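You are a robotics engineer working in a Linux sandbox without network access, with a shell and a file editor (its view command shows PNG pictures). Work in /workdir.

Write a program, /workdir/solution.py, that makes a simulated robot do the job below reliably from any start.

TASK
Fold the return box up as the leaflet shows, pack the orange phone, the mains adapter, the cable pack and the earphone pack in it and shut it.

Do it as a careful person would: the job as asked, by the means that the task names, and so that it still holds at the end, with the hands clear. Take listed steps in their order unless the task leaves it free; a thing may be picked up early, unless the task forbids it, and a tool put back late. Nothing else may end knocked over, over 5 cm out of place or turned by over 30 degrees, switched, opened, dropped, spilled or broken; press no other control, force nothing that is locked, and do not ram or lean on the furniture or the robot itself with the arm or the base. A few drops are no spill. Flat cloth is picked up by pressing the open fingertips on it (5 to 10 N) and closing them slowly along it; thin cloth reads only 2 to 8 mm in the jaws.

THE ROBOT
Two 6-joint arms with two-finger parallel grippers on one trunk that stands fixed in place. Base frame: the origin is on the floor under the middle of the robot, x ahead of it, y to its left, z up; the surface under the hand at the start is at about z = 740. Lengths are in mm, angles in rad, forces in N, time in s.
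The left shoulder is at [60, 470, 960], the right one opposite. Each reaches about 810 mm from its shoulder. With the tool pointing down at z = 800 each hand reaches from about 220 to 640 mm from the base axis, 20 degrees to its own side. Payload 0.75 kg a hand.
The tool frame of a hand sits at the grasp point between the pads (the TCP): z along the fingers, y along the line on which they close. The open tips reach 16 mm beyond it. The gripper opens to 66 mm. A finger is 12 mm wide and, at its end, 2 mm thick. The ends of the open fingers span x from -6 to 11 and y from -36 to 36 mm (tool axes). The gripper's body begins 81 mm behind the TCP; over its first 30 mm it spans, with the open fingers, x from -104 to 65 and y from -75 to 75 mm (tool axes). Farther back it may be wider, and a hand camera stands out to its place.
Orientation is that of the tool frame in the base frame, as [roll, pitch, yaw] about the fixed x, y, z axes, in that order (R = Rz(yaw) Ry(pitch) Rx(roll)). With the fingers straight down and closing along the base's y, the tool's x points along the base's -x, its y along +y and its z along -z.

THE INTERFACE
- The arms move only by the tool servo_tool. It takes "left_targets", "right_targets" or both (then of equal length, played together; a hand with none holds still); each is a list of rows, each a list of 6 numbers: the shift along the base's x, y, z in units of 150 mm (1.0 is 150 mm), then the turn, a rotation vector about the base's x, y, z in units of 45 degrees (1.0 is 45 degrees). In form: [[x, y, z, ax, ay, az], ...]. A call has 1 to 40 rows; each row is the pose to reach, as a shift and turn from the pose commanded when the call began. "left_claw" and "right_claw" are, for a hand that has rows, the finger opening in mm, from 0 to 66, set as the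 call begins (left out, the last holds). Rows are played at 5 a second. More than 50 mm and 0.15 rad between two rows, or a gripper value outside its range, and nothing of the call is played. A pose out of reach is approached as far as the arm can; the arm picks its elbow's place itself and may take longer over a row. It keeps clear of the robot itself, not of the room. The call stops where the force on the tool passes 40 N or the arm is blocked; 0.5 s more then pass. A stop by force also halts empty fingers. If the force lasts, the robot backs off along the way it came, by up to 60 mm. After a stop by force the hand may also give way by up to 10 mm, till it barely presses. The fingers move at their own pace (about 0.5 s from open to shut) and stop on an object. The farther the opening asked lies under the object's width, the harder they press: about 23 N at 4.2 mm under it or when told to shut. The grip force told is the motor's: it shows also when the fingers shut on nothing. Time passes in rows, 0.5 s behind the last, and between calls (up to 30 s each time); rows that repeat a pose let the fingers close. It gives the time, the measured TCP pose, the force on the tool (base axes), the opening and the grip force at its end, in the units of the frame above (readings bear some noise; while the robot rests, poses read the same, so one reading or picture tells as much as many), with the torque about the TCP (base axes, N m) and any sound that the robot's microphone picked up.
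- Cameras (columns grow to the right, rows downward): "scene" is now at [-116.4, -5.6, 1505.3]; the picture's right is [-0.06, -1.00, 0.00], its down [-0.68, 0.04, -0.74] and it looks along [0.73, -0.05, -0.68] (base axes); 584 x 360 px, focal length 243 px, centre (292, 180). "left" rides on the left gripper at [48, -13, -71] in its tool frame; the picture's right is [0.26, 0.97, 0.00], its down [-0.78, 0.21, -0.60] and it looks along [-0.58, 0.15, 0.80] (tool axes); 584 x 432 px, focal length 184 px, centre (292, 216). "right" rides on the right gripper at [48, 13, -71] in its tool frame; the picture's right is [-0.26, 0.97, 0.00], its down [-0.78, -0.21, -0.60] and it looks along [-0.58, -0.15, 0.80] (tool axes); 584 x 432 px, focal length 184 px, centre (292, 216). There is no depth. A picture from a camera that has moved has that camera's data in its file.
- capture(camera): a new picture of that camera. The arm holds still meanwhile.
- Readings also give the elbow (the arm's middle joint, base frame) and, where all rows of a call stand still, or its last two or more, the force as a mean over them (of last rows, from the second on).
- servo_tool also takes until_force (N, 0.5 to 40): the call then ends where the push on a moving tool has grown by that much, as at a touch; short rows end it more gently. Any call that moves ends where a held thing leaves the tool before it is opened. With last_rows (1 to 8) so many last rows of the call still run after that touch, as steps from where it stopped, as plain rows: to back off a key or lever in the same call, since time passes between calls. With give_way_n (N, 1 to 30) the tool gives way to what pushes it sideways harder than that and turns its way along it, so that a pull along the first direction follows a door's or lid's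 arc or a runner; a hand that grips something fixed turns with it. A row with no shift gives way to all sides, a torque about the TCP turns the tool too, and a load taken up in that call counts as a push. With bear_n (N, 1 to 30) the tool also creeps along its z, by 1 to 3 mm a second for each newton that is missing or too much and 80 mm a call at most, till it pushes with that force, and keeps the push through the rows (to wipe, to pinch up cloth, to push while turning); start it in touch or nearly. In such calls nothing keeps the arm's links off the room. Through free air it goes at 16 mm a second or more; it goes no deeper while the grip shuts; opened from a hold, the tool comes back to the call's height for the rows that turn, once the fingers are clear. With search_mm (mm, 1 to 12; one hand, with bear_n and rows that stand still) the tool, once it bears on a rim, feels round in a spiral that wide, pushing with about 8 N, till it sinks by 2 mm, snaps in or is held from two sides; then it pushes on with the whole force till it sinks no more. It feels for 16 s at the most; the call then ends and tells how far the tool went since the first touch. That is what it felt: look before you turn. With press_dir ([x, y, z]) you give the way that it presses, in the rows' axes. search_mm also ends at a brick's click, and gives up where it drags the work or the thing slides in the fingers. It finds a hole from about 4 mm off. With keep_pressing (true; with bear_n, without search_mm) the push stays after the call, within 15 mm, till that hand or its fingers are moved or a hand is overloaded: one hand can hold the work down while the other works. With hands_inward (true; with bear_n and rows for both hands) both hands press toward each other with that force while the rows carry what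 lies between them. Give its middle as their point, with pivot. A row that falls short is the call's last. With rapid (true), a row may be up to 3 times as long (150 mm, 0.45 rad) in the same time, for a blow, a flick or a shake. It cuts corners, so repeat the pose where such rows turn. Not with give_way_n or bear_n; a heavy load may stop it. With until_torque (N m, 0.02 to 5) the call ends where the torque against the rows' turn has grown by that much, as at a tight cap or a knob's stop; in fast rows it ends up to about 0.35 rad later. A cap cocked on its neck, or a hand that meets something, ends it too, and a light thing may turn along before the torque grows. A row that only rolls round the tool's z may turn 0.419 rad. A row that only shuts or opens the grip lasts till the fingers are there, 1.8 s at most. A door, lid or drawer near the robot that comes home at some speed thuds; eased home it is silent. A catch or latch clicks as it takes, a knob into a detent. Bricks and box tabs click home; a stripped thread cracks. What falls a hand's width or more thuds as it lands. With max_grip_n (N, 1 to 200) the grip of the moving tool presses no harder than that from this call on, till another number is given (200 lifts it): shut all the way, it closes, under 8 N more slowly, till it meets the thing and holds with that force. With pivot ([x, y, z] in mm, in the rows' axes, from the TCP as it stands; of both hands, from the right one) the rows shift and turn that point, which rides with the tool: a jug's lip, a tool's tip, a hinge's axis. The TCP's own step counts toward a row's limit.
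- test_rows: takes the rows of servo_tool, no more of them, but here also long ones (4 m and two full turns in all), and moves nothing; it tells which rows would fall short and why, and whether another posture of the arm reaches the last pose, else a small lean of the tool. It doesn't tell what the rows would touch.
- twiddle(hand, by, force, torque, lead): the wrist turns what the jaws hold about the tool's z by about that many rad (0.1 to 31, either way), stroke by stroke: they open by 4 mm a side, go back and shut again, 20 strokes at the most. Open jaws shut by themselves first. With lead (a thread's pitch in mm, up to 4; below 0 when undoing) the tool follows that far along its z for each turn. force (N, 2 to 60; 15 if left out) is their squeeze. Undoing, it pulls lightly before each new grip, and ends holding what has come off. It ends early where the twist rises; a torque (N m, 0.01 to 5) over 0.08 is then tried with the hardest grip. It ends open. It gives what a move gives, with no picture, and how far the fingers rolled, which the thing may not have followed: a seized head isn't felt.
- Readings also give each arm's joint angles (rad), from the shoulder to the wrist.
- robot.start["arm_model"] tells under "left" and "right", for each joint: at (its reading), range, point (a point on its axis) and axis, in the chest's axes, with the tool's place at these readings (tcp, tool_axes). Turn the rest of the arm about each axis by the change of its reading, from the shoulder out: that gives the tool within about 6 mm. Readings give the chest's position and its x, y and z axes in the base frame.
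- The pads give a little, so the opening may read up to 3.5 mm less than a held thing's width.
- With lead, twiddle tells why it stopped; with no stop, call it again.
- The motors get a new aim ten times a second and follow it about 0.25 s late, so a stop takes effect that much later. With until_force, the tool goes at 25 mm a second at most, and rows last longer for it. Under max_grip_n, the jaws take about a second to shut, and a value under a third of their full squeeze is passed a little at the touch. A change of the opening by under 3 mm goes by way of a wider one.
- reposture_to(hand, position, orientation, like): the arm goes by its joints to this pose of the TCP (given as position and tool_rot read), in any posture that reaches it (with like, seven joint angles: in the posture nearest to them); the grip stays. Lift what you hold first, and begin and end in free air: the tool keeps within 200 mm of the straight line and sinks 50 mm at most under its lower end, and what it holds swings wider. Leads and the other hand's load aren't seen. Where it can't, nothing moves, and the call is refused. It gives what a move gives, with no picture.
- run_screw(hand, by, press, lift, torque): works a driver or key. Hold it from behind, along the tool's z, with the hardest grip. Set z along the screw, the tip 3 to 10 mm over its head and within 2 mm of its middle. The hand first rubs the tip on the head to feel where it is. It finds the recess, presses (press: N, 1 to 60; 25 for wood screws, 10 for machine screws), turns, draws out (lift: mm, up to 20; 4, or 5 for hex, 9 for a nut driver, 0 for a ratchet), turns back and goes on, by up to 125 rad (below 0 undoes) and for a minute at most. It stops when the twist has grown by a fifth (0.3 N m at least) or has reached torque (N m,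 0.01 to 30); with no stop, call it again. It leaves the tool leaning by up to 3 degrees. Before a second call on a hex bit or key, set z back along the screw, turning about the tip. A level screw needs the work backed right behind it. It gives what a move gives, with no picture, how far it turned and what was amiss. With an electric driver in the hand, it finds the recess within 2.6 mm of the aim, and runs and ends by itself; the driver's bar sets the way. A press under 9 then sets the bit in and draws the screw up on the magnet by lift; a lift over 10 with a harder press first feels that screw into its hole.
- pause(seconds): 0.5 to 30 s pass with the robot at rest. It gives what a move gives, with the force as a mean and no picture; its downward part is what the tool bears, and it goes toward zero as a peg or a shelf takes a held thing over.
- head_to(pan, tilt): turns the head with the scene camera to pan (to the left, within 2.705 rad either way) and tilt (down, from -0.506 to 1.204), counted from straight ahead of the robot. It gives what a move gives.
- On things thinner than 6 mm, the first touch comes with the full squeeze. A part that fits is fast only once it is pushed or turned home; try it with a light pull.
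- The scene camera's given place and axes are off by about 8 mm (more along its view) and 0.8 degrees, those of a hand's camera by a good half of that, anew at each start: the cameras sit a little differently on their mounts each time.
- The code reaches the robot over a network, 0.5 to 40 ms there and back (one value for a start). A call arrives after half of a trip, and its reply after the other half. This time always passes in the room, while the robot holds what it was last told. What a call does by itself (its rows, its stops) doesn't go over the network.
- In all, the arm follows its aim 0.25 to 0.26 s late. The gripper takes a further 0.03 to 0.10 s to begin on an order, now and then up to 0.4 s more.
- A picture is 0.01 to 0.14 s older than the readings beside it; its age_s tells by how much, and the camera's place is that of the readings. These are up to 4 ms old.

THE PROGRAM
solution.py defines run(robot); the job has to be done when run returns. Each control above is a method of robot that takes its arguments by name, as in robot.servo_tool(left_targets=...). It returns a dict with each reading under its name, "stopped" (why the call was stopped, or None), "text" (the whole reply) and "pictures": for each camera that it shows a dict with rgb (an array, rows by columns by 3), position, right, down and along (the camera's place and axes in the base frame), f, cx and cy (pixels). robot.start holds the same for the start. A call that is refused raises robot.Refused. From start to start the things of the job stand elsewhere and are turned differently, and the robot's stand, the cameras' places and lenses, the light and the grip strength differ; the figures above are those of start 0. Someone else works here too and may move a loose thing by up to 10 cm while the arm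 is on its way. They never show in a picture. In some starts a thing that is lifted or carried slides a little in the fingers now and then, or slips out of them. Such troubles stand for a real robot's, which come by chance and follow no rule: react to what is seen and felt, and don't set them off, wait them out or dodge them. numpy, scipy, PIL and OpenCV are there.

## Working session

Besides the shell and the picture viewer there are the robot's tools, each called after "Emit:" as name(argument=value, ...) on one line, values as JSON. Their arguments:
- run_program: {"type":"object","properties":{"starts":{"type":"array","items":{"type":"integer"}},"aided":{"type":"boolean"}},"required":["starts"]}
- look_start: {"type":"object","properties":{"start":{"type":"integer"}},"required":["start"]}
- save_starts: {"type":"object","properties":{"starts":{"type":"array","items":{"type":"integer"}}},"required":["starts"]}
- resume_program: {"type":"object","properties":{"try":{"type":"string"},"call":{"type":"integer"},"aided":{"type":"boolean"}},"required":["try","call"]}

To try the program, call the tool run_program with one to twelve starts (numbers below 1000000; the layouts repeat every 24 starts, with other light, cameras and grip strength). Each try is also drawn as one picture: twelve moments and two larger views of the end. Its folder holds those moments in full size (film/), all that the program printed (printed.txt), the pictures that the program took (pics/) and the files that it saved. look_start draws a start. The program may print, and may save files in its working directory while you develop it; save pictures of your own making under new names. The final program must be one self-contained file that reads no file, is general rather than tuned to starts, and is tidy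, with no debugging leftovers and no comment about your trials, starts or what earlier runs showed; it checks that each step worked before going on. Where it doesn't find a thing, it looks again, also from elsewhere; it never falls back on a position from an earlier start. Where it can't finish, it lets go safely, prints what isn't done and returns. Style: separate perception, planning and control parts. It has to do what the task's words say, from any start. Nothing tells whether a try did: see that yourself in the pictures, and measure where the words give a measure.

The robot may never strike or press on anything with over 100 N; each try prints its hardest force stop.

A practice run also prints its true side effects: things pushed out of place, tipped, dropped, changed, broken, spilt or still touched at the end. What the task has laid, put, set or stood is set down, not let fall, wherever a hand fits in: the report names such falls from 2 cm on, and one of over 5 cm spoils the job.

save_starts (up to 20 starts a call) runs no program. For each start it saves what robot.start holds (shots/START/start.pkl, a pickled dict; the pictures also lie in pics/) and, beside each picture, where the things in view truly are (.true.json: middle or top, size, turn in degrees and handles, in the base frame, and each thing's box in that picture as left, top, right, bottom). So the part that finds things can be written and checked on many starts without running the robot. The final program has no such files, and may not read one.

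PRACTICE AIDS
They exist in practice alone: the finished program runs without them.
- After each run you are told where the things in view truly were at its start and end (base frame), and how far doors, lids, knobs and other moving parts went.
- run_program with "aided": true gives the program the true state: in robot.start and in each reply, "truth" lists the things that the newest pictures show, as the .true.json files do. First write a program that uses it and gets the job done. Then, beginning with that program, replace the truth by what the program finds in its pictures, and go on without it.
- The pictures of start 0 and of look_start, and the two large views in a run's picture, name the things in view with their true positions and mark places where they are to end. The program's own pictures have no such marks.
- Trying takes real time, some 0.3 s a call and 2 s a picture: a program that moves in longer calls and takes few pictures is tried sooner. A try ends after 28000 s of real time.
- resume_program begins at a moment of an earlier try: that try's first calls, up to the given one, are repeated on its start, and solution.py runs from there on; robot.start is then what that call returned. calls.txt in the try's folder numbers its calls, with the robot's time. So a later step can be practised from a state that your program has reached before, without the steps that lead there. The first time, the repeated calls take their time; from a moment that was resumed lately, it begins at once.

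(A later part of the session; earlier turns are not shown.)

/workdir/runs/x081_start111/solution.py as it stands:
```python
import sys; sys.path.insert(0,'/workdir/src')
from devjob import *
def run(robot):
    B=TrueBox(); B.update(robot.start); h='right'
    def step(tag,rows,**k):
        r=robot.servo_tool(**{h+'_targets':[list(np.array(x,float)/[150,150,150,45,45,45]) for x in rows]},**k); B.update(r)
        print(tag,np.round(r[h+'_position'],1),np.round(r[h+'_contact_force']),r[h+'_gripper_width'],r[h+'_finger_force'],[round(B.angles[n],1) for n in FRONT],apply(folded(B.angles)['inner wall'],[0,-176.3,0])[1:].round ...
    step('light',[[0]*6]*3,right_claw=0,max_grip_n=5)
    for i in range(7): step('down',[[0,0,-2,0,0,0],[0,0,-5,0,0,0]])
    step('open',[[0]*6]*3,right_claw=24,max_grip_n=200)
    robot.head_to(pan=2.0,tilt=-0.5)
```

Emit:
run_program(starts=[388,372,408,414,154,153,152,321], aided=true)

```text
start 388: the program ran to its end; ended at 501 s after 345 calls; force stops 0; side effects: none; picture: runs/113_start388/film.png
truly, at the start (base frame, mm): return box middle [424.0, -19.0, 741.0], turned 152.0 degrees; orange phone middle [578.0, 271.0, 748.0], turned -153.0 degrees; return box inside top [423.0, -21.0, 743.0], turned 152.0 degrees; mains adapter middle [377.0, 377.0, 751.0], turned 133.0 degrees; cable pack middle [654.0, -306.0, 750.0], turned -124.0 degrees; earphone pack middle [296.0, -370.0, 749.0], turned 92.0 degrees; return box left lid wing middle [432.0, -245.0, 741.0], turned to 0.0 degrees (shut 90.0, open 0.0); return box right front ear middle [362.0, 127.0, 741.0], turned to -0.0 degrees (shut 90.0, open 0.0); return box left back ear middle [487.0, -164.0, 741.0], turned to 0.0 degrees (shut 90.0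, open 0.0); return box lid middle [333.0, -189.0, 741.0], turned to -0.0 degrees (shut 90.0, open 0.0); return box back wall middle [377.0, -107.0, 741.0], turned to -0.0 degrees (shut 90.0, open 0.0); return box lid flap middle [291.0, -267.0, 741.0], turned to 0.0 degrees (shut 90.0, open 0.0); return box inner wall middle [497.0, 116.0, 741.0], turned to -0.0 degrees (shut 90.0, open 0.0); return box wall top middle [484.0, 92.0, 741.0], turned to -0.0 degrees (shut 90.0, open 0.0); return box front wall middle [471.0, 68.0, 741.0], turned to -0.0 degrees (shut 90.0, open 0.0); return box right side middle [315.0, 39.0, 741.0], turned to 0.0 degrees (shut 90.0, open 0.0)
truly, at the end (base frame, mm): return box middle [426.0, -7.0, 742.0], turned 175.0 degrees; orange phone middle [578.0, 271.0, 748.0], turned -153.0 degrees; return box inside top [426.0, -9.0, 743.0], turned 175.0 degrees; cable pack middle [654.0, -306.0, 750.0], turned -124.0 degrees; earphone pack middle [296.0, -370.0, 749.0], turned 92.0 degrees; return box lid flap middle [402.0, -287.0, 742.0], turned to 0.1 degrees (shut 90.0, open 0.0); return box right lid wing middle [297.0, -192.0, 742.0], turned to 0.1 degrees (shut 90.0, open 0.0); return box lid middle [409.0, -199.0, 741.0], turned to 0.0 degrees (shut 90.0, open 0.0); return box left lid wing middle [522.0, -212.0, 742.0], turned to 0.1 degrees (shut 90.0, open 0.0); return box back wall middle [418.0, -106.0, 742.0], turned to -0.0 degrees (shut 90.0, open 0.0); return box right front ear middle [363.0, 70.0, 766.0], turned to 89.6 degrees (shut 90.0, open 0.0); return box right back ear middle [349.0, -71.0, 766.0], turned to 91.7 degrees (shut 90.0, open 0.0); return box wall top middle [432.0, 64.0, 791.0], turned to 84.6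 degrees (shut 90.0, open 0.0); return box front wall middle [433.0, 67.0, 766.0], turned to 89.4 degrees (shut 90.0, open 0.0); return box inner wall middle [432.0, 60.0, 767.0], turned to 94.6 degrees (shut 90.0, open 0.0); return box left back ear middle [492.0, -83.0, 766.0], turned to 90.9 degrees (shut 90.0, open 0.0)
truly, parts that move: return box left lid wing turns from 90 (shut) to 0 (open) degrees: 0 at the start, 0 to 0.1 on the way, 0.1 at the end; return box right front ear turns from 90 (shut) to 0 (open) degrees: -0 at the start, -55.6 to 148.3 on the way, 89.6 at the end; return box left back ear turns from 90 (shut) to 0 (open) degrees: 0 at the start, -24.4 to 157.6 on the way, 90.9 at the end; return box lid turns from 90 (shut) to 0 (open) degrees: -0 at the start, -0.2 to 1.3 on the way, 0 at the end; return box back wall turns from 90 (shut) to 0 (open) degrees: -0 at the start, -1.8 to 1.4 on the way, -0 at the end; return box lid flap turns from 90 (shut) to 0 (open) degrees: 0 at the start, 0 to 0.2 on the way, 0.1 at the end; return box inner wall turns from 90 (shut) to 0 (open) degrees: -0 at the start, -0 to 109 on the way, 94.6 at the end; return box wall top turns from 90 (shut) to 0 (open) degrees: -0 at the start, -0 to 98.1 on the way, 84.6 at the end

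start 372: the program ran to its end; ended at 557 s after 383 calls; force stops 0; side effects: none; picture: runs/113_start372/film.png
truly, at the start (base frame, mm): return box middle [412.0, 16.0, 741.0], turned 176.0 degrees; orange phone middle [540.0, 376.0, 748.0], turned 36.0 degrees; return box inside top [412.0, 14.0, 743.0], turned 176.0 degrees; mains adapter middle [314.0, 347.0, 751.0], turned -36.0 degrees; cable pack middle [347.0, -368.0, 750.0], turned 95.0 degrees; earphone pack middle [602.0, -343.0, 749.0], turned -130.0 degrees; return box right front ear middle [296.0, 124.0, 741.0], turned to -0.0 degrees (shut 90.0, open 0.0); return box wall top middle [421.0, 142.0, 741.0], turned to -0.0 degrees (shut 90.0, open 0.0); return box front wall middle [419.0, 114.0, 741.0], turned to -0.0 degrees (shut 90.0, open 0.0); return box inner wall middle [423.0, 169.0, 741.0], turned to -0.0 degrees (shut 90.0, open 0.0); return box right side middle [288.0, 25.0, 741.0], turned to 0.0 degrees (shut 90.0, open 0.0); return box right back ear middle [281.0, -73.0, 741.0], turned to 0.0 degrees (shut 90.0, open 0.0); return box right lid wing middle [284.0, -171.0, 741.0], turned to 0.0 degrees (shut 90.0, open 0.0); return box back wall middle [404.0, -83.0, 741.0], turned to -0.0 degrees (shut 90.0, open 0.0); return box lid middle [397.0, -176.0, 741.0], turned to 0.0 degrees (shut 90.0, open 0.0); return box left front ear middle [542.0, 106.0, 741.0], turned to -0.0 degrees (shut 90.0, open 0.0)
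truly, at the end (base frame, mm): return box middle [429.0, -8.0, 741.0], turned 180.0 degrees; orange phone middle [540.0, 376.0, 748.0], turned 36.0 degrees; return box inside top [429.0, -9.0, 743.0], turned 180.0 degrees; cable pack middle [347.0, -368.0, 750.0], turned 95.0 degrees; earphone pack middle [602.0, -343.0, 749.0], turned -130.0 degrees; return box lid flap middle [428.0, -289.0, 742.0], turned to 0.2 degrees (shut 90.0, open 0.0); return box right lid wing middle [316.0, -203.0, 742.0], turned to 0.1 degrees (shut 90.0, open 0.0); return box lid middle [429.0, -200.0, 742.0], turned to 0.0 degrees (shut 90.0, open 0.0); return box left lid wing middle [542.0, -203.0, 742.0], turned to 0.3 degrees (shut 90.0, open 0.0); return box right back ear middle [357.0, -78.0, 766.0], turned to 90.0 degrees (shut 90.0, open 0.0); return box back wall middle [429.0, -106.0, 741.0], turned to 0.0 degrees (shut 90.0, open 0.0); return box wall top middle [429.0, 63.0, 791.0], turned to 86.6 degrees (shut 90.0, open 0.0); return box right front ear middle [359.0, 63.0, 766.0], turned to 89.6 degrees (shut 90.0, open 0.0); return box front wall middle [429.0, 67.0, 766.0], turned to 89.4 degrees (shut 90.0, open 0.0); return box inner wall middle [429.0, 60.0, 767.0], turned to 92.6 degrees (shut 90.0, open 0.0); return box left back ear middle [501.0, -78.0, 766.0], turned to 90.0 degrees (shut 90.0, open 0.0)
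truly, parts that move: return box right front ear turns from 90 (shut) to 0 (open) degrees: -0 at the start, -50.8 to 148.4 on the way, 89.6 at the end; return box wall top turns from 90 (shut) to 0 (open) degrees: -0 at the start, -0 to 97.9 on the way, 86.6 at the end; return box front wall turns from 90 (shut) to 0 (open) degrees: -0 at the start, -0.1 to 90.7 on the way, 89.4 at the end; return box inner wall turns from 90 (shut) to 0 (open) degrees: -0 at the start, -0 to 109.6 on the way, 92.6 at the end; return box right side turns from 90 (shut) to 0 (open) degrees: 0 at the start, 0 to 152.5 on the way, 89.9 at the end; return box right back ear turns from 90 (shut) to 0 (open) degrees: 0 at the start, -50.7 to 155.9 on the way, 90 at the end; return box right lid wing turns from 90 (shut) to 0 (open) degrees: 0 at the start, 0 to 0.2 on the way, 0.1 at the end; return box back wall turns from 90 (shut) to 0 (open) degrees: -0 at the start, -1.6 to 2 on the way, 0 at the end

start 408: the program ran to its end; ended at 580 s after 401 calls; force stops 0; side effects: none; picture: runs/113_start408/film.png
truly, at the start (base frame, mm): return box middle [408.0, 26.0, 741.0], turned 165.0 degrees; orange phone middle [404.0, 377.0, 748.0], turned 114.0 degrees; return box inside top [408.0, 24.0, 743.0], turned 165.0 degrees; mains adapter middle [635.0, 276.0, 751.0], turned 11.0 degrees; cable pack middle [383.0, -351.0, 750.0], turned -24.0 degrees; earphone pack middle [629.0, -350.0, 749.0], turned 174.0 degrees; return box right front ear middle [314.0, 154.0, 741.0], turned to -0.0 degrees (shut 90.0, open 0.0); return box inner wall middle [447.0, 175.0, 741.0], turned to -0.0 degrees (shut 90.0, open 0.0); return box wall top middle [440.0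, 149.0, 741.0], turned to -0.0 degrees (shut 90.0, open 0.0); return box front wall middle [433.0, 122.0, 741.0], turned to -0.0 degrees (shut 90.0, open 0.0); return box lid middle [359.0, -160.0, 741.0], turned to -0.0 degrees (shut 90.0, open 0.0); return box right lid wing middle [249.0, -134.0, 741.0], turned to 0.0 degrees (shut 90.0, open 0.0); return box back wall middle [383.0, -70.0, 741.0], turned to -0.0 degrees (shut 90.0, open 0.0); return box lid flap middle [337.0, -246.0, 741.0], turned to 0.0 degrees (shut 90.0, open 0.0); return box right back ear middle [264.0, -38.0, 741.0], turned to 0.0 degrees (shut 90.0, open 0.0); return box right side middle [288.0, 57.0, 741.0], turned to 0.0 degrees (shut 90.0, open 0.0)
truly, at the end (base frame, mm): return box middle [430.0, -1.0, 741.0], turned 177.0 degrees; orange phone middle [404.0, 377.0, 748.0], turned 114.0 degrees; return box inside top [430.0, -3.0, 743.0], turned 177.0 degrees; mains adapter middle [635.0, 276.0, 751.0], turned 11.0 degrees; cable pack middle [313.0, -365.0, 750.0], turned -46.0 degrees; earphone pack middle [629.0, -350.0, 749.0], turned 174.0 degrees; return box lid flap middle [415.0, -282.0, 742.0], turned to 0.2 degrees (shut 90.0, open 0.0); return box right lid wing middle [307.0, -190.0, 742.0], turned to 0.2 degrees (shut 90.0, open 0.0); return box lid middle [420.0, -193.0, 742.0], turned to 0.0 degrees (shut 90.0, open 0.0); return box left lid wing middle [532.0, -202.0, 742.0], turned to 0.2 degrees (shut 90.0, open 0.0); return box back wall middle [425.0, -100.0, 741.0], turned to 0.0 degrees (shut 90.0, open 0.0); return box right back ear middle [355.0, -69.0, 766.0], turned to 88.9 degrees (shut 90.0, open 0.0); return box right front ear middle [364.0, 73.0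, 766.0], turned to 89.6 degrees (shut 90.0, open 0.0); return box front wall middle [434.0, 73.0, 766.0], turned to 89.4 degrees (shut 90.0, open 0.0); return box inner wall middle [433.0, 66.0, 767.0], turned to 93.3 degrees (shut 90.0, open 0.0); return box left back ear middle [498.0, -76.0, 766.0], turned to 90.2 degrees (shut 90.0, open 0.0)
truly, parts that move: return box right front ear turns from 90 (shut) to 0 (open) degrees: -0 at the start, -44.7 to 148.1 on the way, 89.6 at the end; return box inner wall turns from 90 (shut) to 0 (open) degrees: -0 at the start, -0 to 104.8 on the way, 93.3 at the end; return box wall top turns from 90 (shut) to 0 (open) degrees: -0 at the start, -0 to 96.5 on the way, 85.9 at the end; return box front wall turns from 90 (shut) to 0 (open) degrees: -0 at the start, -0.1 to 91.4 on the way, 89.4 at the end; return box lid turns from 90 (shut) to 0 (open) degrees: -0 at the start, -0.2 to 0.1 on the way, 0 at the end; return box right lid wing turns from 90 (shut) to 0 (open) degrees: 0 at the start, 0 to 0.2 on the way, 0.2 at the end; return box back wall turns from 90 (shut) to 0 (open) degrees: -0 at the start, -0.4 to 1.8 on the way, 0 at the end; return box lid flap turns from 90 (shut) to 0 (open) degrees: 0 at the start, 0 to 0.3 on the way, 0.2 at the end

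start 414: the program ran to its end; ended at 534 s after 360 calls; force stops 0; side effects: none; picture: runs/113_start414/film.png
truly, at the start (base frame, mm): return box middle [398.0, -26.0, 741.0], turned 178.0 degrees; orange phone middle [581.0, 311.0, 748.0], turned 4.0 degrees; return box inside top [398.0, -28.0, 743.0], turned 178.0 degrees; mains adapter middle [299.0, 193.0, 751.0], turned 176.0 degrees; cable pack middle [422.0, -422.0, 750.0], turned 96.0 degrees; earphone pack middle [636.0, -383.0, 749.0], turned -23.0 degrees; return box inner wall middle [403.0, 128.0, 741.0], turned to -0.0 degrees (shut 90.0, open 0.0); return box wall top middle [402.0, 101.0, 741.0], turned to -0.0 degrees (shut 90.0, open 0.0); return box front wall middle [401.0, 73.0, 741.0], turned to -0.0 degrees (shut 90.0, open 0.0); return box lid flap middle [390.0, -307.0, 741.0], turned to 0.0 degrees (shut 90.0, open 0.0); return box right front ear middle [278.0, 78.0, 741.0], turned to -0.0 degrees (shut 90.0, open 0.0); return box lid middle [392.0, -218.0, 741.0], turned to 0.0 degrees (shut 90.0, open 0.0); return box left lid wing middle [505.0, -225.0, 741.0], turned to 0.0 degrees (shut 90.0, open 0.0); return box left front ear middle [525.0, 70.0, 741.0], turned to -0.0 degrees (shut 90.0, open 0.0); return box right side middle [275.0, -22.0, 741.0], turned to 0.0 degrees (shut 90.0, open 0.0); return box back wall middle [395.0, -125.0, 741.0], turned to -0.0 degrees (shut 90.0, open 0.0)
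truly, at the end (base frame, mm): return box middle [411.0, 9.0, 741.0], turned 177.0 degrees; orange phone middle [581.0, 311.0, 748.0], turned 4.0 degrees; return box inside top [411.0, 7.0, 743.0], turned 177.0 degrees; mains adapter middle [306.0, 290.0, 751.0], turned 176.0 degrees; cable pack middle [422.0, -422.0, 750.0], turned 96.0 degrees; earphone pack middle [636.0, -383.0, 749.0], turned -23.0 degrees; return box lid flap middle [394.0, -272.0, 742.0], turned to 0.0 degrees (shut 90.0, open 0.0); return box right lid wing middle [286.0, -179.0, 742.0], turned to 0.1 degrees (shut 90.0, open 0.0); return box lid middle [399.0, -183.0, 742.0], turned to -0.0 degrees (shut 90.0, open 0.0); return box left lid wing middle [512.0, -193.0, 742.0], turned to 0.1 degrees (shut 90.0, open 0.0); return box right front ear middle [345.0, 84.0, 766.0], turned to 89.6 degrees (shut 90.0, open 0.0); return box wall top middle [415.0, 80.0, 791.0], turned to 85.9 degrees (shut 90.0, open 0.0); return box back wall middle [405.0, -90.0, 742.0], turned to 0.0 degrees (shut 90.0, open 0.0); return box front wall middle [415.0, 83.0, 766.0], turned to 89.4 degrees (shut 90.0, open 0.0); return box inner wall middle [415.0, 76.0, 767.0], turned to 93.2 degrees (shut 90.0, open 0.0); return box right back ear middle [335.0, -57.0, 766.0], turned to 90.6 degrees (shut 90.0, open 0.0)
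truly, parts that move: return box inner wall turns from 90 (shut) to 0 (open) degrees: -0 at the start, -0 to 103 on the way, 93.2 at the end; return box wall top turns from 90 (shut) to 0 (open) degrees: -0 at the start, -0 to 97.8 on the way, 85.9 at the end; return box front wall turns from 90 (shut) to 0 (open) degrees: -0 at the start, -0.2 to 90.8 on the way, 89.4 at the end; return box lid flap turns from 90 (shut) to 0 (open) degrees: 0 at the start, 0 to 0 on the way, 0 at the end; return box right front ear turns from 90 (shut) to 0 (open) degrees: -0 at the start, -54.8 to 153.2 on the way, 89.6 at the end; return box lid turns from 90 (shut) to 0 (open) degrees: 0 at the start, -0.2 to 1.2 on the way, -0 at the end; return box left lid wing turns from 90 (shut) to 0 (open) degrees: 0 at the start, 0 to 0.1 on the way, 0.1 at the end; return box left front ear turns from 90 (shut) to 0 (open) degrees: -0 at the start, -28.1 to 152.3 on the way, 89.6 at the end

start 154: the program ran to its end; ended at 566 s after 378 calls; force stops 0; side effects: none; picture: runs/113_start154/film.png
truly, at the start (base frame, mm): return box middle [421.0, -56.0, 741.0], turned 148.0 degrees; orange phone middle [400.0, 316.0, 748.0], turned -131.0 degrees; return box inside top [421.0, -57.0, 743.0], turned 148.0 degrees; mains adapter middle [358.0, 210.0, 751.0], turned 126.0 degrees; cable pack middle [611.0, -362.0, 750.0], turned 70.0 degrees; earphone pack middle [437.0, -399.0, 749.0], turned 167.0 degrees; return box right front ear middle [370.0, 95.0, 741.0], turned to -0.0 degrees (shut 90.0, open 0.0); return box right side middle [317.0, 10.0, 741.0], turned to 0.0 degrees (shut 90.0, open 0.0); return box lid middle [319.0, -218.0, 741.0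], turned to -0.0 degrees (shut 90.0, open 0.0); return box back wall middle [369.0, -139.0, 741.0], turned to -0.0 degrees (shut 90.0, open 0.0); return box left lid wing middle [413.0, -281.0, 741.0], turned to 0.0 degrees (shut 90.0, open 0.0); return box front wall middle [474.0, 28.0, 741.0], turned to -0.0 degrees (shut 90.0, open 0.0); return box wall top middle [489.0, 52.0, 741.0], turned to -0.0 degrees (shut 90.0, open 0.0); return box inner wall middle [504.0, 75.0, 741.0], turned to -0.0 degrees (shut 90.0, open 0.0); return box left back ear middle [473.0, -205.0, 741.0], turned to 0.0 degrees (shut 90.0, open 0.0); return box lid flap middle [271.0, -293.0, 741.0], turned to 0.0 degrees (shut 90.0, open 0.0)
truly, at the end (base frame, mm): return box middle [442.0, 4.0, 742.0], turned 175.0 degrees; orange phone middle [400.0, 316.0, 748.0], turned -131.0 degrees; return box inside top [441.0, 3.0, 743.0], turned 175.0 degrees; cable pack middle [611.0, -362.0, 750.0], turned 70.0 degrees; earphone pack middle [437.0, -399.0, 749.0], turned 167.0 degrees; return box lid flap middle [416.0, -276.0, 742.0], turned to 0.1 degrees (shut 90.0, open 0.0); return box right lid wing middle [311.0, -180.0, 742.0], turned to 0.1 degrees (shut 90.0, open 0.0); return box lid middle [424.0, -187.0, 742.0], turned to -0.0 degrees (shut 90.0, open 0.0); return box left lid wing middle [537.0, -200.0, 742.0], turned to 0.1 degrees (shut 90.0, open 0.0); return box back wall middle [433.0, -94.0, 742.0], turned to 0.0 degrees (shut 90.0, open 0.0); return box right front ear middle [378.0, 81.0, 766.0], turned to 89.6 degrees (shut 90.0, open 0.0); return box right back ear middle [364.0, -59.0, 766.0], turned to 91.1 degrees (shut 90.0, open 0.0); return box wall top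 middle [448.0, 75.0, 791.0], turned to 85.6 degrees (shut 90.0, open 0.0); return box front wall middle [448.0, 78.0, 766.0], turned to 89.4 degrees (shut 90.0, open 0.0); return box inner wall middle [448.0, 71.0, 767.0], turned to 93.6 degrees (shut 90.0, open 0.0); return box left back ear middle [507.0, -73.0, 766.0], turned to 90.3 degrees (shut 90.0, open 0.0)
truly, parts that move: return box right front ear turns from 90 (shut) to 0 (open) degrees: -0 at the start, -53.4 to 151.2 on the way, 89.6 at the end; return box right side turns from 90 (shut) to 0 (open) degrees: 0 at the start, 0 to 153.3 on the way, 90 at the end; return box lid turns from 90 (shut) to 0 (open) degrees: -0 at the start, -0.2 to 0.9 on the way, -0 at the end; return box back wall turns from 90 (shut) to 0 (open) degrees: -0 at the start, -1.2 to 0.8 on the way, 0 at the end; return box left lid wing turns from 90 (shut) to 0 (open) degrees: 0 at the start, 0 to 0.1 on the way, 0.1 at the end; return box front wall turns from 90 (shut) to 0 (open) degrees: -0 at the start, -0.2 to 90.7 on the way, 89.4 at the end; return box wall top turns from 90 (shut) to 0 (open) degrees: -0 at the start, -0 to 97.6 on the way, 85.6 at the end; return box inner wall turns from 90 (shut) to 0 (open) degrees: -0 at the start, -0 to 107.5 on the way, 93.6 at the end

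start 153: the program ran to its end; ended at 1200 s after 869 calls; force stops 1, the hardest at 40 N; side effects: none; picture: runs/113_start153/film.png
truly, at the start (base frame, mm): return box middle [463.0, -105.0, 741.0], turned 2.0 degrees; orange phone middle [497.0, 301.0, 748.0], turned 38.0 degrees; return box inside top [463.0, -103.0, 743.0], turned 2.0 degrees; mains adapter middle [315.0, 342.0, 751.0], turned 132.0 degrees; cable pack middle [650.0, -376.0, 750.0], turned 33.0 degrees; earphone pack middle [321.0, -376.0, 749.0], turned -45.0 degrees; return box left front ear middle [343.0, -209.0, 741.0], turned to -0.0 degrees (shut 90.0, open 0.0); return box left side middle [340.0, -109.0, 741.0], turned to 0.0 degrees (shut 90.0, open 0.0); return box left lid wing middle [343.0, 87.0, 741.0], turned to 0.0 degrees (shut 90.0, open 0.0); return box front wall middle [467.0, -203.0, 741.0], turned to -0.0 degrees (shut 90.0, open 0.0); return box wall top middle [468.0, -231.0, 741.0], turned to -0.0 degrees (shut 90.0, open 0.0); return box left back ear middle [336.0, -11.0, 741.0], turned to 0.0 degrees (shut 90.0, open 0.0); return box inner wall middle [469.0, -258.0, 741.0], turned to -0.0 degrees (shut 90.0, open 0.0); return box lid middle [456.0, 88.0, 741.0], turned to 0.0 degrees (shut 90.0, open 0.0); return box back wall middle [460.0, -6.0, 741.0], turned to -0.0 degrees (shut 90.0, open 0.0); return box lid flap middle [453.0, 177.0, 741.0], turned to 0.0 degrees (shut 90.0, open 0.0)
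truly, at the end (base frame, mm): return box middle [447.0, -4.0, 741.0], turned 7.0 degrees; return box inside top [447.0, -2.0, 743.0], turned 7.0 degrees; cable pack middle [650.0, -376.0, 750.0], turned 33.0 degrees; earphone pack middle [321.0, -376.0, 749.0], turned -45.0 degrees; return box lid middle [425.0, 187.0, 742.0], turned to 0.0 degrees (shut 90.0, open 0.0); return box right lid wing middle [537.0, 203.0, 742.0], turned to 0.1 degrees (shut 90.0, open 0.0); return box left front ear middle [386.0, -83.0, 767.0], turned to 89.6 degrees (shut 90.0, open 0.0); return box back wall middle [436.0, 94.0, 741.0], turned to 0.0 degrees (shut 90.0, open 0.0); return box wall top middle [455.0, -75.0, 791.0], turned to 84.4 degrees (shut 90.0, open 0.0); return box left back ear middle [368.0, 58.0, 766.0], turned to 89.4 degrees (shut 90.0, open 0.0); return box front wall middle [456.0, -78.0, 766.0], turned to 89.4 degrees (shut 90.0, open 0.0); return box inner wall middle [455.0, -71.0, 767.0], turned to 94.8 degrees (shut 90.0, open 0.0)
truly, parts that move: return box left front ear turns from 90 (shut) to 0 (open) degrees: -0 at the start, -37.9 to 147.2 on the way, 89.6 at the end; return box left side turns from 90 (shut) to 0 (open) degrees: 0 at the start, 0 to 149.2 on the way, 88.9 at the end; return box left lid wing turns from 90 (shut) to 0 (open) degrees: 0 at the start, 0 to 0.5 on the way, 0.4 at the end; return box front wall turns from 90 (shut) to 0 (open) degrees: -0 at the start, -0.1 to 91.6 on the way, 89.4 at the end; return box wall top turns from 90 (shut) to 0 (open) degrees: -0 at the start, -0 to 97.3 on the way, 84.4 at the end; return box left back ear turns from 90 (shut) to 0 (open) degrees: 0 at the start, -37.8 to 155.6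 on the way, 89.4 at the end; return box inner wall turns from 90 (shut) to 0 (open) degrees: -0 at the start, -0 to 122.7 on the way, 94.8 at the end; return box lid turns from 90 (shut) to 0 (open) degrees: 0 at the start, -0.4 to 0.3 on the way, 0 at the end

start 152: the program ran to its end; ended at 574 s after 399 calls; force stops 0; side effects: none; picture: runs/113_start152/film.png
truly, at the start (base frame, mm): return box middle [416.0, -26.0, 741.0], turned 156.0 degrees; orange phone middle [483.0, 309.0, 748.0], turned 153.0 degrees; return box inside top [416.0, -28.0, 743.0], turned 156.0 degrees; mains adapter middle [345.0, 265.0, 751.0], turned -108.0 degrees; cable pack middle [506.0, -360.0, 750.0], turned -95.0 degrees; earphone pack middle [560.0, -199.0, 749.0], turned 89.0 degrees; return box right front ear middle [344.0, 115.0, 741.0], turned to -0.0 degrees (shut 90.0, open 0.0); return box right side middle [303.0, 24.0, 741.0], turned to 0.0 degrees (shut 90.0, open 0.0); return box front wall middle [456.0, 64.0, 741.0], turned to -0.0 degrees (shut 90.0, open 0.0); return box wall top middle [468.0, 90.0, 741.0], turned to -0.0 degrees (shut 90.0, open 0.0); return box inner wall middle [479.0, 115.0, 741.0], turned to -0.0 degrees (shut 90.0, open 0.0); return box lid middle [339.0, -202.0, 741.0], turned to -0.0 degrees (shut 90.0, open 0.0); return box back wall middle [377.0, -117.0, 741.0], turned to -0.0 degrees (shut 90.0, open 0.0); return box left lid wing middle [441.0, -250.0, 741.0], turned to 0.0 degrees (shut 90.0, open 0.0); return box right back ear middle [264.0, -66.0, 741.0], turned to 0.0 degrees (shut 90.0, open 0.0); return box lid flap middle [303.0, -284.0, 741.0], turned to 0.0 degrees (shut 90.0,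 open 0.0)
truly, at the end (base frame, mm): return box middle [430.0, -6.0, 741.0], turned 175.0 degrees; orange phone middle [483.0, 309.0, 748.0], turned 153.0 degrees; return box inside top [430.0, -8.0, 743.0], turned 175.0 degrees; cable pack middle [506.0, -360.0, 750.0], turned -95.0 degrees; earphone pack middle [613.0, -289.0, 749.0], turned 89.0 degrees; return box lid flap middle [405.0, -287.0, 742.0], turned to 0.1 degrees (shut 90.0, open 0.0); return box right lid wing middle [300.0, -191.0, 742.0], turned to 0.1 degrees (shut 90.0, open 0.0); return box lid middle [413.0, -198.0, 742.0], turned to -0.0 degrees (shut 90.0, open 0.0); return box left lid wing middle [525.0, -211.0, 742.0], turned to 0.1 degrees (shut 90.0, open 0.0); return box back wall middle [421.0, -105.0, 742.0], turned to 0.0 degrees (shut 90.0, open 0.0); return box right front ear middle [367.0, 71.0, 766.0], turned to 89.6 degrees (shut 90.0, open 0.0); return box right back ear middle [353.0, -71.0, 766.0], turned to 89.4 degrees (shut 90.0, open 0.0); return box wall top middle [437.0, 64.0, 791.0], turned to 88.0 degrees (shut 90.0, open 0.0); return box front wall middle [437.0, 68.0, 766.0], turned to 89.4 degrees (shut 90.0, open 0.0); return box inner wall middle [436.0, 61.0, 767.0], turned to 91.2 degrees (shut 90.0, open 0.0); return box left back ear middle [495.0, -83.0, 766.0], turned to 90.8 degrees (shut 90.0, open 0.0)
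truly, parts that move: return box right front ear turns from 90 (shut) to 0 (open) degrees: -0 at the start, -46 to 151.6 on the way, 89.6 at the end; return box right side turns from 90 (shut) to 0 (open) degrees: 0 at the start, 0 to 151.3 on the way, 89.8 at the end; return box front wall turns from 90 (shut) to 0 (open) degrees: -0 at the start, -0 to 90.8 on the way, 89.4 at the end; return box wall top turns from 90 (shut) to 0 (open) degrees: -0 at the start, -0 to 98.1 on the way, 88 at the end; return box inner wall turns from 90 (shut) to 0 (open) degrees: -0 at the start, -0 to 101.1 on the way, 91.2 at the end; return box lid turns from 90 (shut) to 0 (open) degrees: -0 at the start, -0.2 to 0.8 on the way, -0 at the end; return box back wall turns from 90 (shut) to 0 (open) degrees: -0 at the start, -1.1 to 1.4 on the way, 0 at the end; return box left lid wing turns from 90 (shut) to 0 (open) degrees: 0 at the start, 0 to 0.1 on the way, 0.1 at the end

start 321: the program ran to its end; ended at 585 s after 409 calls; force stops 0; side effects: none; picture: runs/113_start321/film.png
truly, at the start (base frame, mm): return box middle [463.0, -104.0, 741.0], turned 2.0 degrees; orange phone middle [497.0, 301.0, 748.0], turned 38.0 degrees; return box inside top [463.0, -103.0, 743.0], turned 2.0 degrees; mains adapter middle [315.0, 342.0, 751.0], turned 132.0 degrees; cable pack middle [650.0, -376.0, 750.0], turned 33.0 degrees; earphone pack middle [321.0, -376.0, 749.0], turned -45.0 degrees; return box left lid wing middle [343.0, 87.0, 741.0], turned to 0.0 degrees (shut 90.0, open 0.0); return box left back ear middle [336.0, -11.0, 741.0], turned to 0.0 degrees (shut 90.0, open 0.0); return box lid middle [456.0, 88.0, 741.0], turned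 to 0.0 degrees (shut 90.0, open 0.0); return box back wall middle [460.0, -6.0, 741.0], turned to -0.0 degrees (shut 90.0, open 0.0); return box lid flap middle [453.0, 177.0, 741.0], turned to 0.0 degrees (shut 90.0, open 0.0); return box left side middle [340.0, -109.0, 741.0], turned to 0.0 degrees (shut 90.0, open 0.0); return box left front ear middle [343.0, -209.0, 741.0], turned to -0.0 degrees (shut 90.0, open 0.0); return box right lid wing middle [569.0, 95.0, 741.0], turned to 0.0 degrees (shut 90.0, open 0.0); return box front wall middle [467.0, -203.0, 741.0], turned to -0.0 degrees (shut 90.0, open 0.0); return box right back ear middle [583.0, -2.0, 741.0], turned to 0.0 degrees (shut 90.0, open 0.0)
truly, at the end (base frame, mm): return box middle [425.0, 10.0, 742.0], turned 1.0 degrees; return box inside top [425.0, 12.0, 743.0], turned 1.0 degrees; cable pack middle [650.0, -376.0, 750.0], turned 33.0 degrees; earphone pack middle [321.0, -376.0, 749.0], turned -45.0 degrees; return box lid middle [422.0, 202.0, 742.0], turned to -0.0 degrees (shut 90.0, open 0.0); return box right lid wing middle [535.0, 207.0, 742.0], turned to 0.1 degrees (shut 90.0, open 0.0); return box left back ear middle [353.0, 80.0, 766.0], turned to 89.2 degrees (shut 90.0, open 0.0); return box back wall middle [424.0, 109.0, 742.0], turned to -0.0 degrees (shut 90.0, open 0.0); return box wall top middle [426.0, -61.0, 791.0], turned to 86.7 degrees (shut 90.0, open 0.0); return box left front ear middle [357.0, -62.0, 766.0], turned to 89.6 degrees (shut 90.0, open 0.0); return box front wall middle [426.0, -64.0, 766.0], turned to 89.4 degrees (shut 90.0, open 0.0); return box right back ear middle [496.0, 81.0, 766.0], turned to 92.7 degrees (shut 90.0, open 0.0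); return box inner wall middle [426.0, -57.0, 767.0], turned to 92.5 degrees (shut 90.0, open 0.0)
truly, parts that move: return box left lid wing turns from 90 (shut) to 0 (open) degrees: 0 at the start, 0 to 0.2 on the way, 0.1 at the end; return box left back ear turns from 90 (shut) to 0 (open) degrees: 0 at the start, -38.5 to 154.5 on the way, 89.2 at the end; return box lid turns from 90 (shut) to 0 (open) degrees: 0 at the start, -0.2 to 1.3 on the way, -0 at the end; return box back wall turns from 90 (shut) to 0 (open) degrees: -0 at the start, -1.8 to 2.4 on the way, -0 at the end; return box lid flap turns from 90 (shut) to 0 (open) degrees: 0 at the start, 0 to 0.3 on the way, 0.2 at the end; return box left side turns from 90 (shut) to 0 (open) degrees: 0 at the start, 0 to 149.4 on the way, 89.6 at the end; return box left front ear turns from 90 (shut) to 0 (open) degrees: -0 at the start, -38.6 to 146.5 on the way, 89.6 at the end; return box right lid wing turns from 90 (shut) to 0 (open) degrees: 0 at the start, 0 to 0.2 on the way, 0.1 at the end
```

```bash
cd /workdir && cp fallback_112.py solution.py && python tw.py 113 && grep -h -E "!|== fold_(sides|ears|front)" runs/113_*/printed.txt | cut -c1-170
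```

```text
113_start152 max 151,147 S 86.8,84.8 77.9,75.0 81.3,76.7 87.2,85.2 F 50/19/5 FWmax 90.8 ear 97 stuck 3 iw 14 end 98/48
113_start153 max 149,147 S 85.2,84.9 75.4,75.0 80.5,76.2 85.3,84.9 F 50/20/3 FWmax 91.6 ear 105 stuck 7 iw 41 end 97/45
113_start154 max 153,147 S 87.8,84.7 79.8,75.3 82.0,76.5 88.5,85.2 F 49/24/7 FWmax 90.7 ear 97 stuck 3 iw 16 end 98/48
113_start321 max 149,146 S 85.8,84.2 77.3,74.5 80.0,77.0 84.4,83.6 F 50/17/6 FWmax 92.2 ear 107 stuck 8 iw 37 end 97/46
113_start372 max 152,148 S 87.4,85.5 79.5,76.1 82.1,77.2 87.3,85.9 F 50/19/3 FWmax 90.7 ear 96 stuck 3 iw 13 end 98/52
113_start388 max 154,145 S 88.1,84.0 80.4,75.8 84.3,74.9 87.5,83.9 F 48/27/9 FWmax 90.7 ear 98 stuck 3 iw 20 end 98/54
113_start408 max 151,147 S 85.7,84.9 76.7,75.2 81.4,77.4 85.7,85.0 F 50/19/2 FWmax 91.4 ear 102 stuck 6 iw 31 end 96/54
113_start414 max 154,147 S 86.4,84.9 80.4,75.7 81.1,76.9 88.7,85.4 F 50/16/6 FWmax 90.8 ear 96 stuck 3 iw 16 end 98/49
```

```bash
cd /workdir && cat s.sh; ls runs/113_start153; cat runs/113_start153/*.log runs/113_start153/say.txt runs/113_start153/log.txt 2>/dev/null | cut -c1-150 | tail -75
```

```text
#!/bin/bash
# s.sh RUN: anomalies of all starts of a run
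for d in /workdir/runs/$1*; do echo "#### $(basename $d) $(grep '^edge' $d/out.txt)"; python3 - $d/out.txt <<'P'
import sys,re
L=open(sys.argv[1]).read().split('\n'); last=None; out=[]
for l in L:
    if l.startswith('- '):
        t=l.split(' @')[0]
        if t==last: out.append('again '+l[2:])
        last=t
    elif '!!' in l or 'FAIL' in l or 'OOR' in l or 'Error' in l or 'Unfinished' in l or 'NOT FOUND' in l and ' s NOT' not in l or ('STOP' in l and ('left the tool' not in l or 'carry' in l)) or ('slid' in l and abs(float(l.split()[-1]))>8):
        out.append(re.sub(r' the commanded pose is now the|\(the reading.*?the stop\);|Trouble while trying to ','',l.strip())[:150])
    elif l.startswith('END') or l.startswith('== fold_ears') or l.startswith('== crease_lid'): out.append(l.replace('?','')[:170])
prev=None
for o in out[:int(__import__('os').environ.get('N',22))]+out[int(__import__('os').environ.get('N',22)):][-3:]:
    if o!=prev: print(' ',o)
    prev=o
P
done
calls.txt
film
film.png
fold_ears.snap
fold_front.snap
fold_sides.snap
get_ready.snap
log.pkl
make_room.snap
out.txt
pics
place_blank.snap
printed.txt
solution.py
```

```bash
cd /workdir && N=8 ./s.sh 113 | grep -v END; sed -n '/== fold_ears/,$p' runs/113_start153/out.txt | cut -c1-140; python tr.py 113_start153 335 430 right FW WT IW NS NFE FS FFE | cut -c1-120 | awk 'NR%1==0' | head -90
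```

```text
#### 113_start152 edge 246 home 412.0 lid 400.0
  again make room for the blank @42
  == fold_ears call 293 clock 442 [426 -7 176.1] NS88 NFE87 NBE90 FS85 FFE87 FBE91
#### 113_start153 edge 256 home 436.0 lid 410.0
  again lay the blank straight @57
  !! fold up the far side: a finger came down on something
  again fold up the far side @238
  !! fold up the far side: the far side does not lift
  == fold_ears call 694 clock 969 [442 7 6.2] NS86 NFE85 NBE90 FS86 FFE86 FBE90
  !781 STOP stopped in row 1 (right hand): the force on the tool passed its limit at 40 N (the reading fold_front>draw_tabs
  !! lock the front wall: stopped in row 1 (right hand): the force on the tool passed its limit at 40 N  measured one
  again lock the front wall @789
#### 113_start154 edge 248 home 422.0 lid 402.0
  == fold_ears call 275 clock 432 [439 2 174.6] NS89 NFE88 NBE91 FS85 FFE88 FBE90
#### 113_start321 edge 253 home 420.0 lid 406.0
  again make room for the blank @42
  again lay the blank straight @72
  == fold_ears call 303 clock 452 [421 9 0.6] NS86 NFE84 NBE89 FS85 FFE85 FBE93
#### 113_start372 edge 252 home 418.0 lid 406.0
  == fold_ears call 279 clock 425 [427 -7 179.8] NS88 NFE86 NBE90 FS86 FFE87 FBE90
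#### 113_start388 edge 248 home 414.0 lid 402.0
  == fold_ears call 241 clock 371 [425 -7 174.5] NS89 NFE86 NBE92 FS84 FFE88 FBE91
#### 113_start408 edge 244 home 410.0 lid 402.0
  == fold_ears call 294 clock 443 [426 -2 178.1] NS87 NFE84 NBE89 FS86 FFE86 FBE90
#### 113_start414 edge 220 home 402.0 lid 402.0
  == fold_ears call 255 clock 401 [408 7 176.8] NS89 NFE88 NBE91 FS86 FFE88 FBE90
== fold_ears call 694 clock 969 [442 7 6.2] NS86? NFE85? NBE90? FS86? FFE86? FBE90?
- lock the front wall @694
  706r 29/1.00 e7,2,0.3 see_edge
  722r 27/1.00 e7,3,0.3 FW12:11 WT20:18~3 IW3:5~3 see_edge
  742r 102/1.00 e8,4,0.3 FW50:49 fold_front
  !775 STOP stopped in row 1 (right hand): the held thing left the tool; the commanded pose is now the fold_front>draw_tabs
  !776 STOP stopped in row 1 (right hand): the held thing left the tool; the commanded pose is now the fold_front>draw_tabs
  !781 STOP stopped in row 1 (right hand): the force on the tool passed its limit at 40 N (the reading fold_front>draw_tabs
  !! Trouble while trying to lock the front wall: stopped in row 1 (right hand): the force on the tool passed its limit at 40 N (the reading
  !787 heard thud 
  789s 281/0.98 e8,17,0.6 FW86?:51 WT50:52~3 IW69:72~3 NS90?:85 NBE90?:86 FS89?:93 FFE89?:89 
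- lock the front wall @789
  802r 185/0.98 e8,5,0.4 FW53:51 NS88:87 FFE86?:89 see_front
  !830 STOP stopped in row 1 (right hand): the held thing left the tool; the commanded pose is now the fold_front>draw_tabs
  !834 STOP stopped in row 1 (right hand): the held thing left the tool; the commanded pose is now the fold_front>draw_tabs
  !845 STOP stopped in row 7 (right hand): the held thing left the tool; the commanded pose is now the seat_tabs>drag_tabs
  !863 heard click, click seat_tabs>press_ridge
  868s 328/0.92 e6,2,0.5 FW89?:90 WT84:86 IW95?:98 NFE90:87 NBE89?:91 
== fold_front call 868 clock 1197 [447 -4 6.5] FW89? WT84 IW95? flap1 NS89? NFE90 NBE89? FS89? FFE86? FBE90?
END [447 -4 6.5] FW89? WT84 IW95? flap1 NS89? NFE90 NBE89? FS89? FFE86? FBE90?
END ora[-93. 388.   6.] mai[ 92. 359.  10.] cab[-160. -392.    8.] ear[ 167. -355.    8.]
335 prise 3,20,7 69,19,4 w66 F 4,5,24 -0/0/0/86/-16/0/0 t-176.3,0.1 b435,-11
336 prise 4,20,7 70,19,4 w66 F 4,4,24 -0/0/0/86/-16/0/0 t-176.3,0.1 b435,-11
337 see_edge 3,20,7 69,19,4 w66 F 4,3,26 -0/0/0/86/-16/0/0 t-176.3,0.1 b435,-11
338 see_edge 3,20,7 69,19,4 w66 F 4,4,25 -0/0/0/86/-16/0/0 t-176.3,0.1 b435,-11
340 prise 3,21,7 69,20,4 w66 F 3,4,24 -0/0/0/86/-16/0/0 t-176.3,0.1 b435,-11
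341 prise 3,21,7 69,20,4 w66 F 3,4,23 -0/0/0/86/-16/0/0 t-176.3,0.1 b435,-11
342 prise 3,21,7 69,21,4 w66 F 3,5,24 -0/0/0/86/-16/0/0 t-176.3,0.1 b435,-12
343 prise 3,22,7 69,21,4 w66 F 3,4,24 -0/0/0/86/-16/0/0 t-176.3,0.1 b435,-12
344 prise 3,22,7 69,22,4 w66 F 4,4,24 -0/0/0/86/-16/0/0 t-176.3,0.1 b435,-12
345 prise 3,22,7 69,22,4 w66 F 5,3,24 -0/0/0/86/-16/0/0 t-176.3,0.1 b435,-12
346 prise 3,22,7 69,21,4 w66 F 5,2,24 -0/0/-0/86/-16/0/0 t-176.3,0.1 b435,-12
347 prise 3,22,7 69,21,4 w66 F 4,3,24 -0/0/-0/86/-16/0/0 t-176.3,0.1 b435,-12
348 prise 3,22,7 69,21,4 w66 F 6,3,24 -0/0/-0/86/-16/0/0 t-176.3,0.1 b435,-12
349 prise 3,22,7 69,21,4 w66 F 4,4,25 -0/0/-0/86/-16/0/0 t-176.3,0.1 b435,-12
350 prise 3,22,7 69,21,4 w66 F 5,3,25 -0/0/-0/86/-16/0/0 t-176.3,0.1 b435,-12
351 prise 3,22,7 69,21,4 w66 F 4,4,24 -0/0/-0/86/-16/0/0 t-176.3,0.1 b435,-12
352 prise 3,22,7 69,21,4 w66 F 4,3,24 -0/0/-0/86/-16/0/0 t-176.3,0.1 b435,-12
353 prise 3,22,7 69,21,4 w66 F 5,2,23 -0/0/-0/86/-16/0/0 t-176.3,0.1 b436,-12
354 see_edge 3,22,7 69,21,4 w66 F 4,3,24 -0/0/-0/86/-16/0/0 t-176.3,0.1 b436,-12
355 see_edge 3,22,7 69,21,4 w66 F 5,3,25 -0/0/-0/86/-16/0/0 t-176.3,0.1 b436,-12
357 prise 3,21,7 69,21,4 w66 F 5,3,24 -0/0/-0/86/-16/0/0 t-176.3,0.1 b436,-12
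358 prise 4,21,7 70,21,4 w66 F 4,4,24 -0/0/-0/86/-16/0/0 t-176.3,0.1 b436,-12
359 prise 4,21,7 70,20,4 w66 F 4,3,25 -0/0/-0/86/-16/0/0 t-176.3,0.1 b436,-12
360 prise 3,21,7 69,20,4 w66 F 5,3,24 -0/0/-0/86/-16/0/0 t-176.3,0.1 b436,-12
361 prise 3,21,7 69,20,4 w66 F 8,3,24 -0/0/-0/86/-16/0/0 t-176.3,0.1 b436,-12
362 prise 3,21,7 69,20,4 w66 F 7,2,22 -0/0/-0/86/-16/0/0 t-176.3,0.1 b436,-12
363 prise 3,21,7 70,20,4 w66 F 7,2,23 -0/0/-0/86/-16/0/0 t-176.3,0.1 b436,-12
364 prise 4,21,7 70,20,4 w66 F 7,1,23 -0/0/-0/85/-16/0/0 t-176.3,0.1 b436,-12
365 prise 3,21,7 70,20,4 w66 F 7,2,23 -0/0/-0/85/-16/0/0 t-176.3,0.1 b436,-12
366 prise 3,21,7 70,20,4 w66 F 7,3,24 -0/0/-0/85/-16/0/0 t-176.3,0.1 b436,-12
367 prise 3,21,7 69,20,4 w66 F 6,2,24 -0/0/-0/85/-16/0/0 t-176.3,0.1 b436,-12
368 prise 3,21,7 69,20,4 w66 F 6,3,23 -0/0/-0/85/-16/0/0 t-176.3,0.1 b436,-12
369 prise 3,21,7 69,20,4 w66 F 5,2,23 -0/0/-0/85/-16/0/0 t-176.3,0.1 b436,-12
370 prise 3,21,7 69,20,4 w66 F 5,2,23 -0/0/-0/85/-16/0/0 t-176.3,0.1 b436,-12
371 prise 3,21,7 69,20,4 w66 F 6,3,24 -0/0/-0/85/-16/0/0 t-176.3,0.1 b436,-12
372 see_edge 3,21,7 69,20,4 w66 F 5,3,24 -0/0/-0/85/-16/0/0 t-176.3,0.1 b436,-12
373 see_edge 3,21,7 69,20,4 w66 F 5,2,23 -0/0/-0/85/-16/0/0 t-176.3,0.1 b436,-12
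375  4,21,7 70,20,4 w66 F 5,2,23 -0/0/-0/85/-16/0/0 t-176.3,0.1 b436,-12
376  4,21,6 70,20,4 w66 F 5,2,24 -0/0/-0/85/-16/0/0 t-176.3,0.1 b436,-12
377  2,23,7 68,22,6 w66 F 11,-10,4 -0/0/-0/85/-16/0/0 t-176.3,0.1 b437,-13
378  5,-3,43 71,-4,43 w66 F -10,11,-6 0/0/-0/85/-16/0/0 t-176.3,0.3 b437,-13
379  5,-3,100 71,-4,100 w66 F 3,-2,-7 0/0/-0/85/-16/0/0 t-176.3,0.3 b437,-13
380  108,-453,229 109,-387,228 w66 F 0,1,-7 0/0/-0/85/-16/0/0 t-176.3,0.3 b437,-13
381  108,-454,228 109,-388,228 w66 F -10,3,4 0/0/-0/85/-16/0/0 t-176.3,0.3 b437,-13
383 drag_blank -34,-105,87 32,-105,87 w66 F 11,-8,1 0/0/-0/85/-16/0/0 t-176.3,0.3 b437,-13
384 drag_blank -34,-103,28 32,-103,28 w66 F -5,2,4 0/0/-0/85/-16/0/0 t-176.3,0.3 b437,-13
386 drag_blank -33,-103,11 33,-103,11 w66 F -3,2,4 0/0/-0/85/-16/0/0 t-176.3,0.3 b437,-13
387 drag_blank -32,-104,7 35,-104,7 w66 F -1,-1,4 0/0/-0/85/-16/0/0 t-176.3,0.3 b437,-13
388 drag_blank -32,-104,6 35,-104,6 w66 F -2,-1,4 0/0/-0/85/-16/0/0 t-176.3,0.3 b437,-13
389 drag_blank -31,-104,4 35,-104,5 w66 F 3,-3,6 -0/0/-0/85/-16/0/0 t-176.3,0.1 b437,-13
390 drag_blank -31,-104,4 35,-104,4 w66 F 8,-7,7 -0/0/-0/85/-16/0/0 t-176.3,0.1 b437,-13
391 drag_blank -32,-103,4 34,-103,4 w66 F 6,-6,9 -0/0/-0/85/-16/0/0 t-176.3,0.1 b437,-13
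392 drag_blank -32,-103,4 34,-103,4 w66 F 10,-9,12 -0/0/-0/85/-16/0/0 t-176.3,0.1 b437,-13
393 drag_blank -33,-103,4 33,-103,4 w66 F 2,-1,9 -0/0/-0/85/-16/0/0 t-176.3,0.1 b437,-13
394 drag_blank -29,-99,4 37,-100,5 w66 F 9,-11,8 -0/0/-0/85/-16/0/0 t-176.3,0.1 b426,0
395  -30,-99,100 37,-100,100 w66 F 1,-0,-7 -0/0/-0/85/-16/0/0 t-176.3,0.1 b424,2
396  95,-470,228 96,-404,228 w66 F -0,-0,-7 -0/0/-0/85/-16/0/0 t-176.3,0.1 b424,2
398 fold_side 7,20,87 73,20,87 w66 F 11,-12,2 -0/0/-0/85/-16/0/0 t-176.3,0.1 b424,2
399 fold_side 9,18,24 75,18,24 w66 F 2,-1,4 -0/0/-0/85/-16/0/0 t-176.3,0.1 b424,2
400 fold_side 6,19,11 72,19,12 w66 F 8,-10,6 -0/0/-0/85/-16/0/0 t-176.3,0.1 b424,2
401 fold_side 6,19,10 72,19,10 w66 F 9,-11,5 -0/0/-0/85/-16/0/0 t-176.3,0.1 b424,2
402 fold_side 5,19,7 71,19,7 w66 F 8,-10,5 -0/0/-0/85/-16/0/0 t-176.3,0.1 b424,2
403 fold_side 5,19,7 71,19,7 w66 F 7,-8,5 -0/0/-0/85/-16/0/0 t-176.3,0.1 b424,2
404 fold_side 6,19,4 72,19,4 w66 F 7,-9,6 -0/0/-0/85/-16/0/0 t-176.3,0.1 b424,2
405 fold_side 5,19,4 71,19,4 w66 F 5,-7,6 0/0/-0/85/-16/0/0 t-176.3,0.1 b424,2
406 fold_side 5,20,4 71,20,4 w66 F 9,-11,8 0/0/-0/85/-16/0/0 t-176.3,0.1 b425,2
407 fold_side 5,20,4 71,20,4 w66 F 8,-11,10 0/0/-0/85/-16/0/0 t-176.3,0.1 b425,3
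408 fold_side 5,19,4 71,19,4 w66 F -2,5,14 0/0/-0/85/-16/0/0 t-176.3,0.1 b425,3
409 fold_side 5,20,4 71,19,3 w66 F 1,5,22 0/0/-0/85/-16/0/0 t-176.3,0.1 b425,2
410 see_edge 5,20,4 71,19,3 w66 F 0,6,22 0/0/-0/85/-16/0/0 t-176.3,0.1 b425,2
412 prise 4,21,4 69,20,3 w66 F -0,4,22 0/0/-0/85/-16/0/0 t-176.3,0.1 b425,2
413 prise 4,21,4 69,20,3 w66 F -1,5,22 0/0/-0/85/-16/0/0 t-176.3,0.1 b425,2
414 prise 4,21,4 69,20,3 w66 F -1,6,22 0/0/-0/85/-16/0/0 t-176.3,0.1 b425,2
415 prise 4,21,4 69,20,3 w66 F -0,7,22 0/0/-0/85/-16/0/0 t-176.3,0.1 b425,2
416 prise 4,21,4 69,20,3 w66 F -1,5,22 0/0/-0/85/-16/0/0 t-176.3,0.1 b425,2
417 prise 4,21,4 69,20,3 w66 F -1,6,22 0/0/-0/85/-16/0/0 t-176.3,0.1 b425,1
418 prise 3,20,4 69,20,3 w66 F -0,6,24 0/0/-0/85/-16/2/0 t-176.3,0.1 b424,2
419 prise 3,20,4 69,20,3 w66 F 10,3,27 0/0/-0/85/-16/0/0 t-176.3,0.1 b425,2
420 prise 3,20,5 69,20,3 w66 F 6,6,27 0/0/-0/85/-16/0/0 t-176.3,0.1 b425,2
421 prise 3,20,5 69,20,3 w66 F 6,6,27 0/0/-0/85/-16/0/0 t-176.3,0.1 b425,2
422 prise 3,20,5 69,20,3 w66 F 6,5,26 0/0/-0/85/-16/0/0 t-176.3,0.1 b426,2
423 prise 3,20,5 69,20,3 w66 F 6,5,26 0/0/-0/85/-16/0/0 t-176.3,0.1 b426,2
424 prise 3,20,5 70,20,3 w66 F 10,0,26 0/0/-0/85/-16/0/0 t-176.3,0.1 b426,2
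425 prise 3,20,5 69,20,3 w66 F 10,1,27 0/0/-0/85/-16/0/0 t-176.3,0.1 b426,2
426 prise 3,20,5 69,20,3 w66 F 9,0,27 0/0/-0/85/-16/0/0 t-176.3,0.1 b427,2
427 see_edge 3,20,5 69,20,3 w66 F 9,1,27 0/0/-0/85/-16/0/0 t-176.3,0.1 b427,2
428 see_edge 3,20,5 69,20,3 w66 F 9,1,27 0/0/-0/85/-16/0/0 t-176.3,0.1 b427,2
430 prise 3,20,5 69,20,3 w66 F 8,3,25 0/0/-0/85/-16/0/0 t-176.3,0.1 b427,1
```

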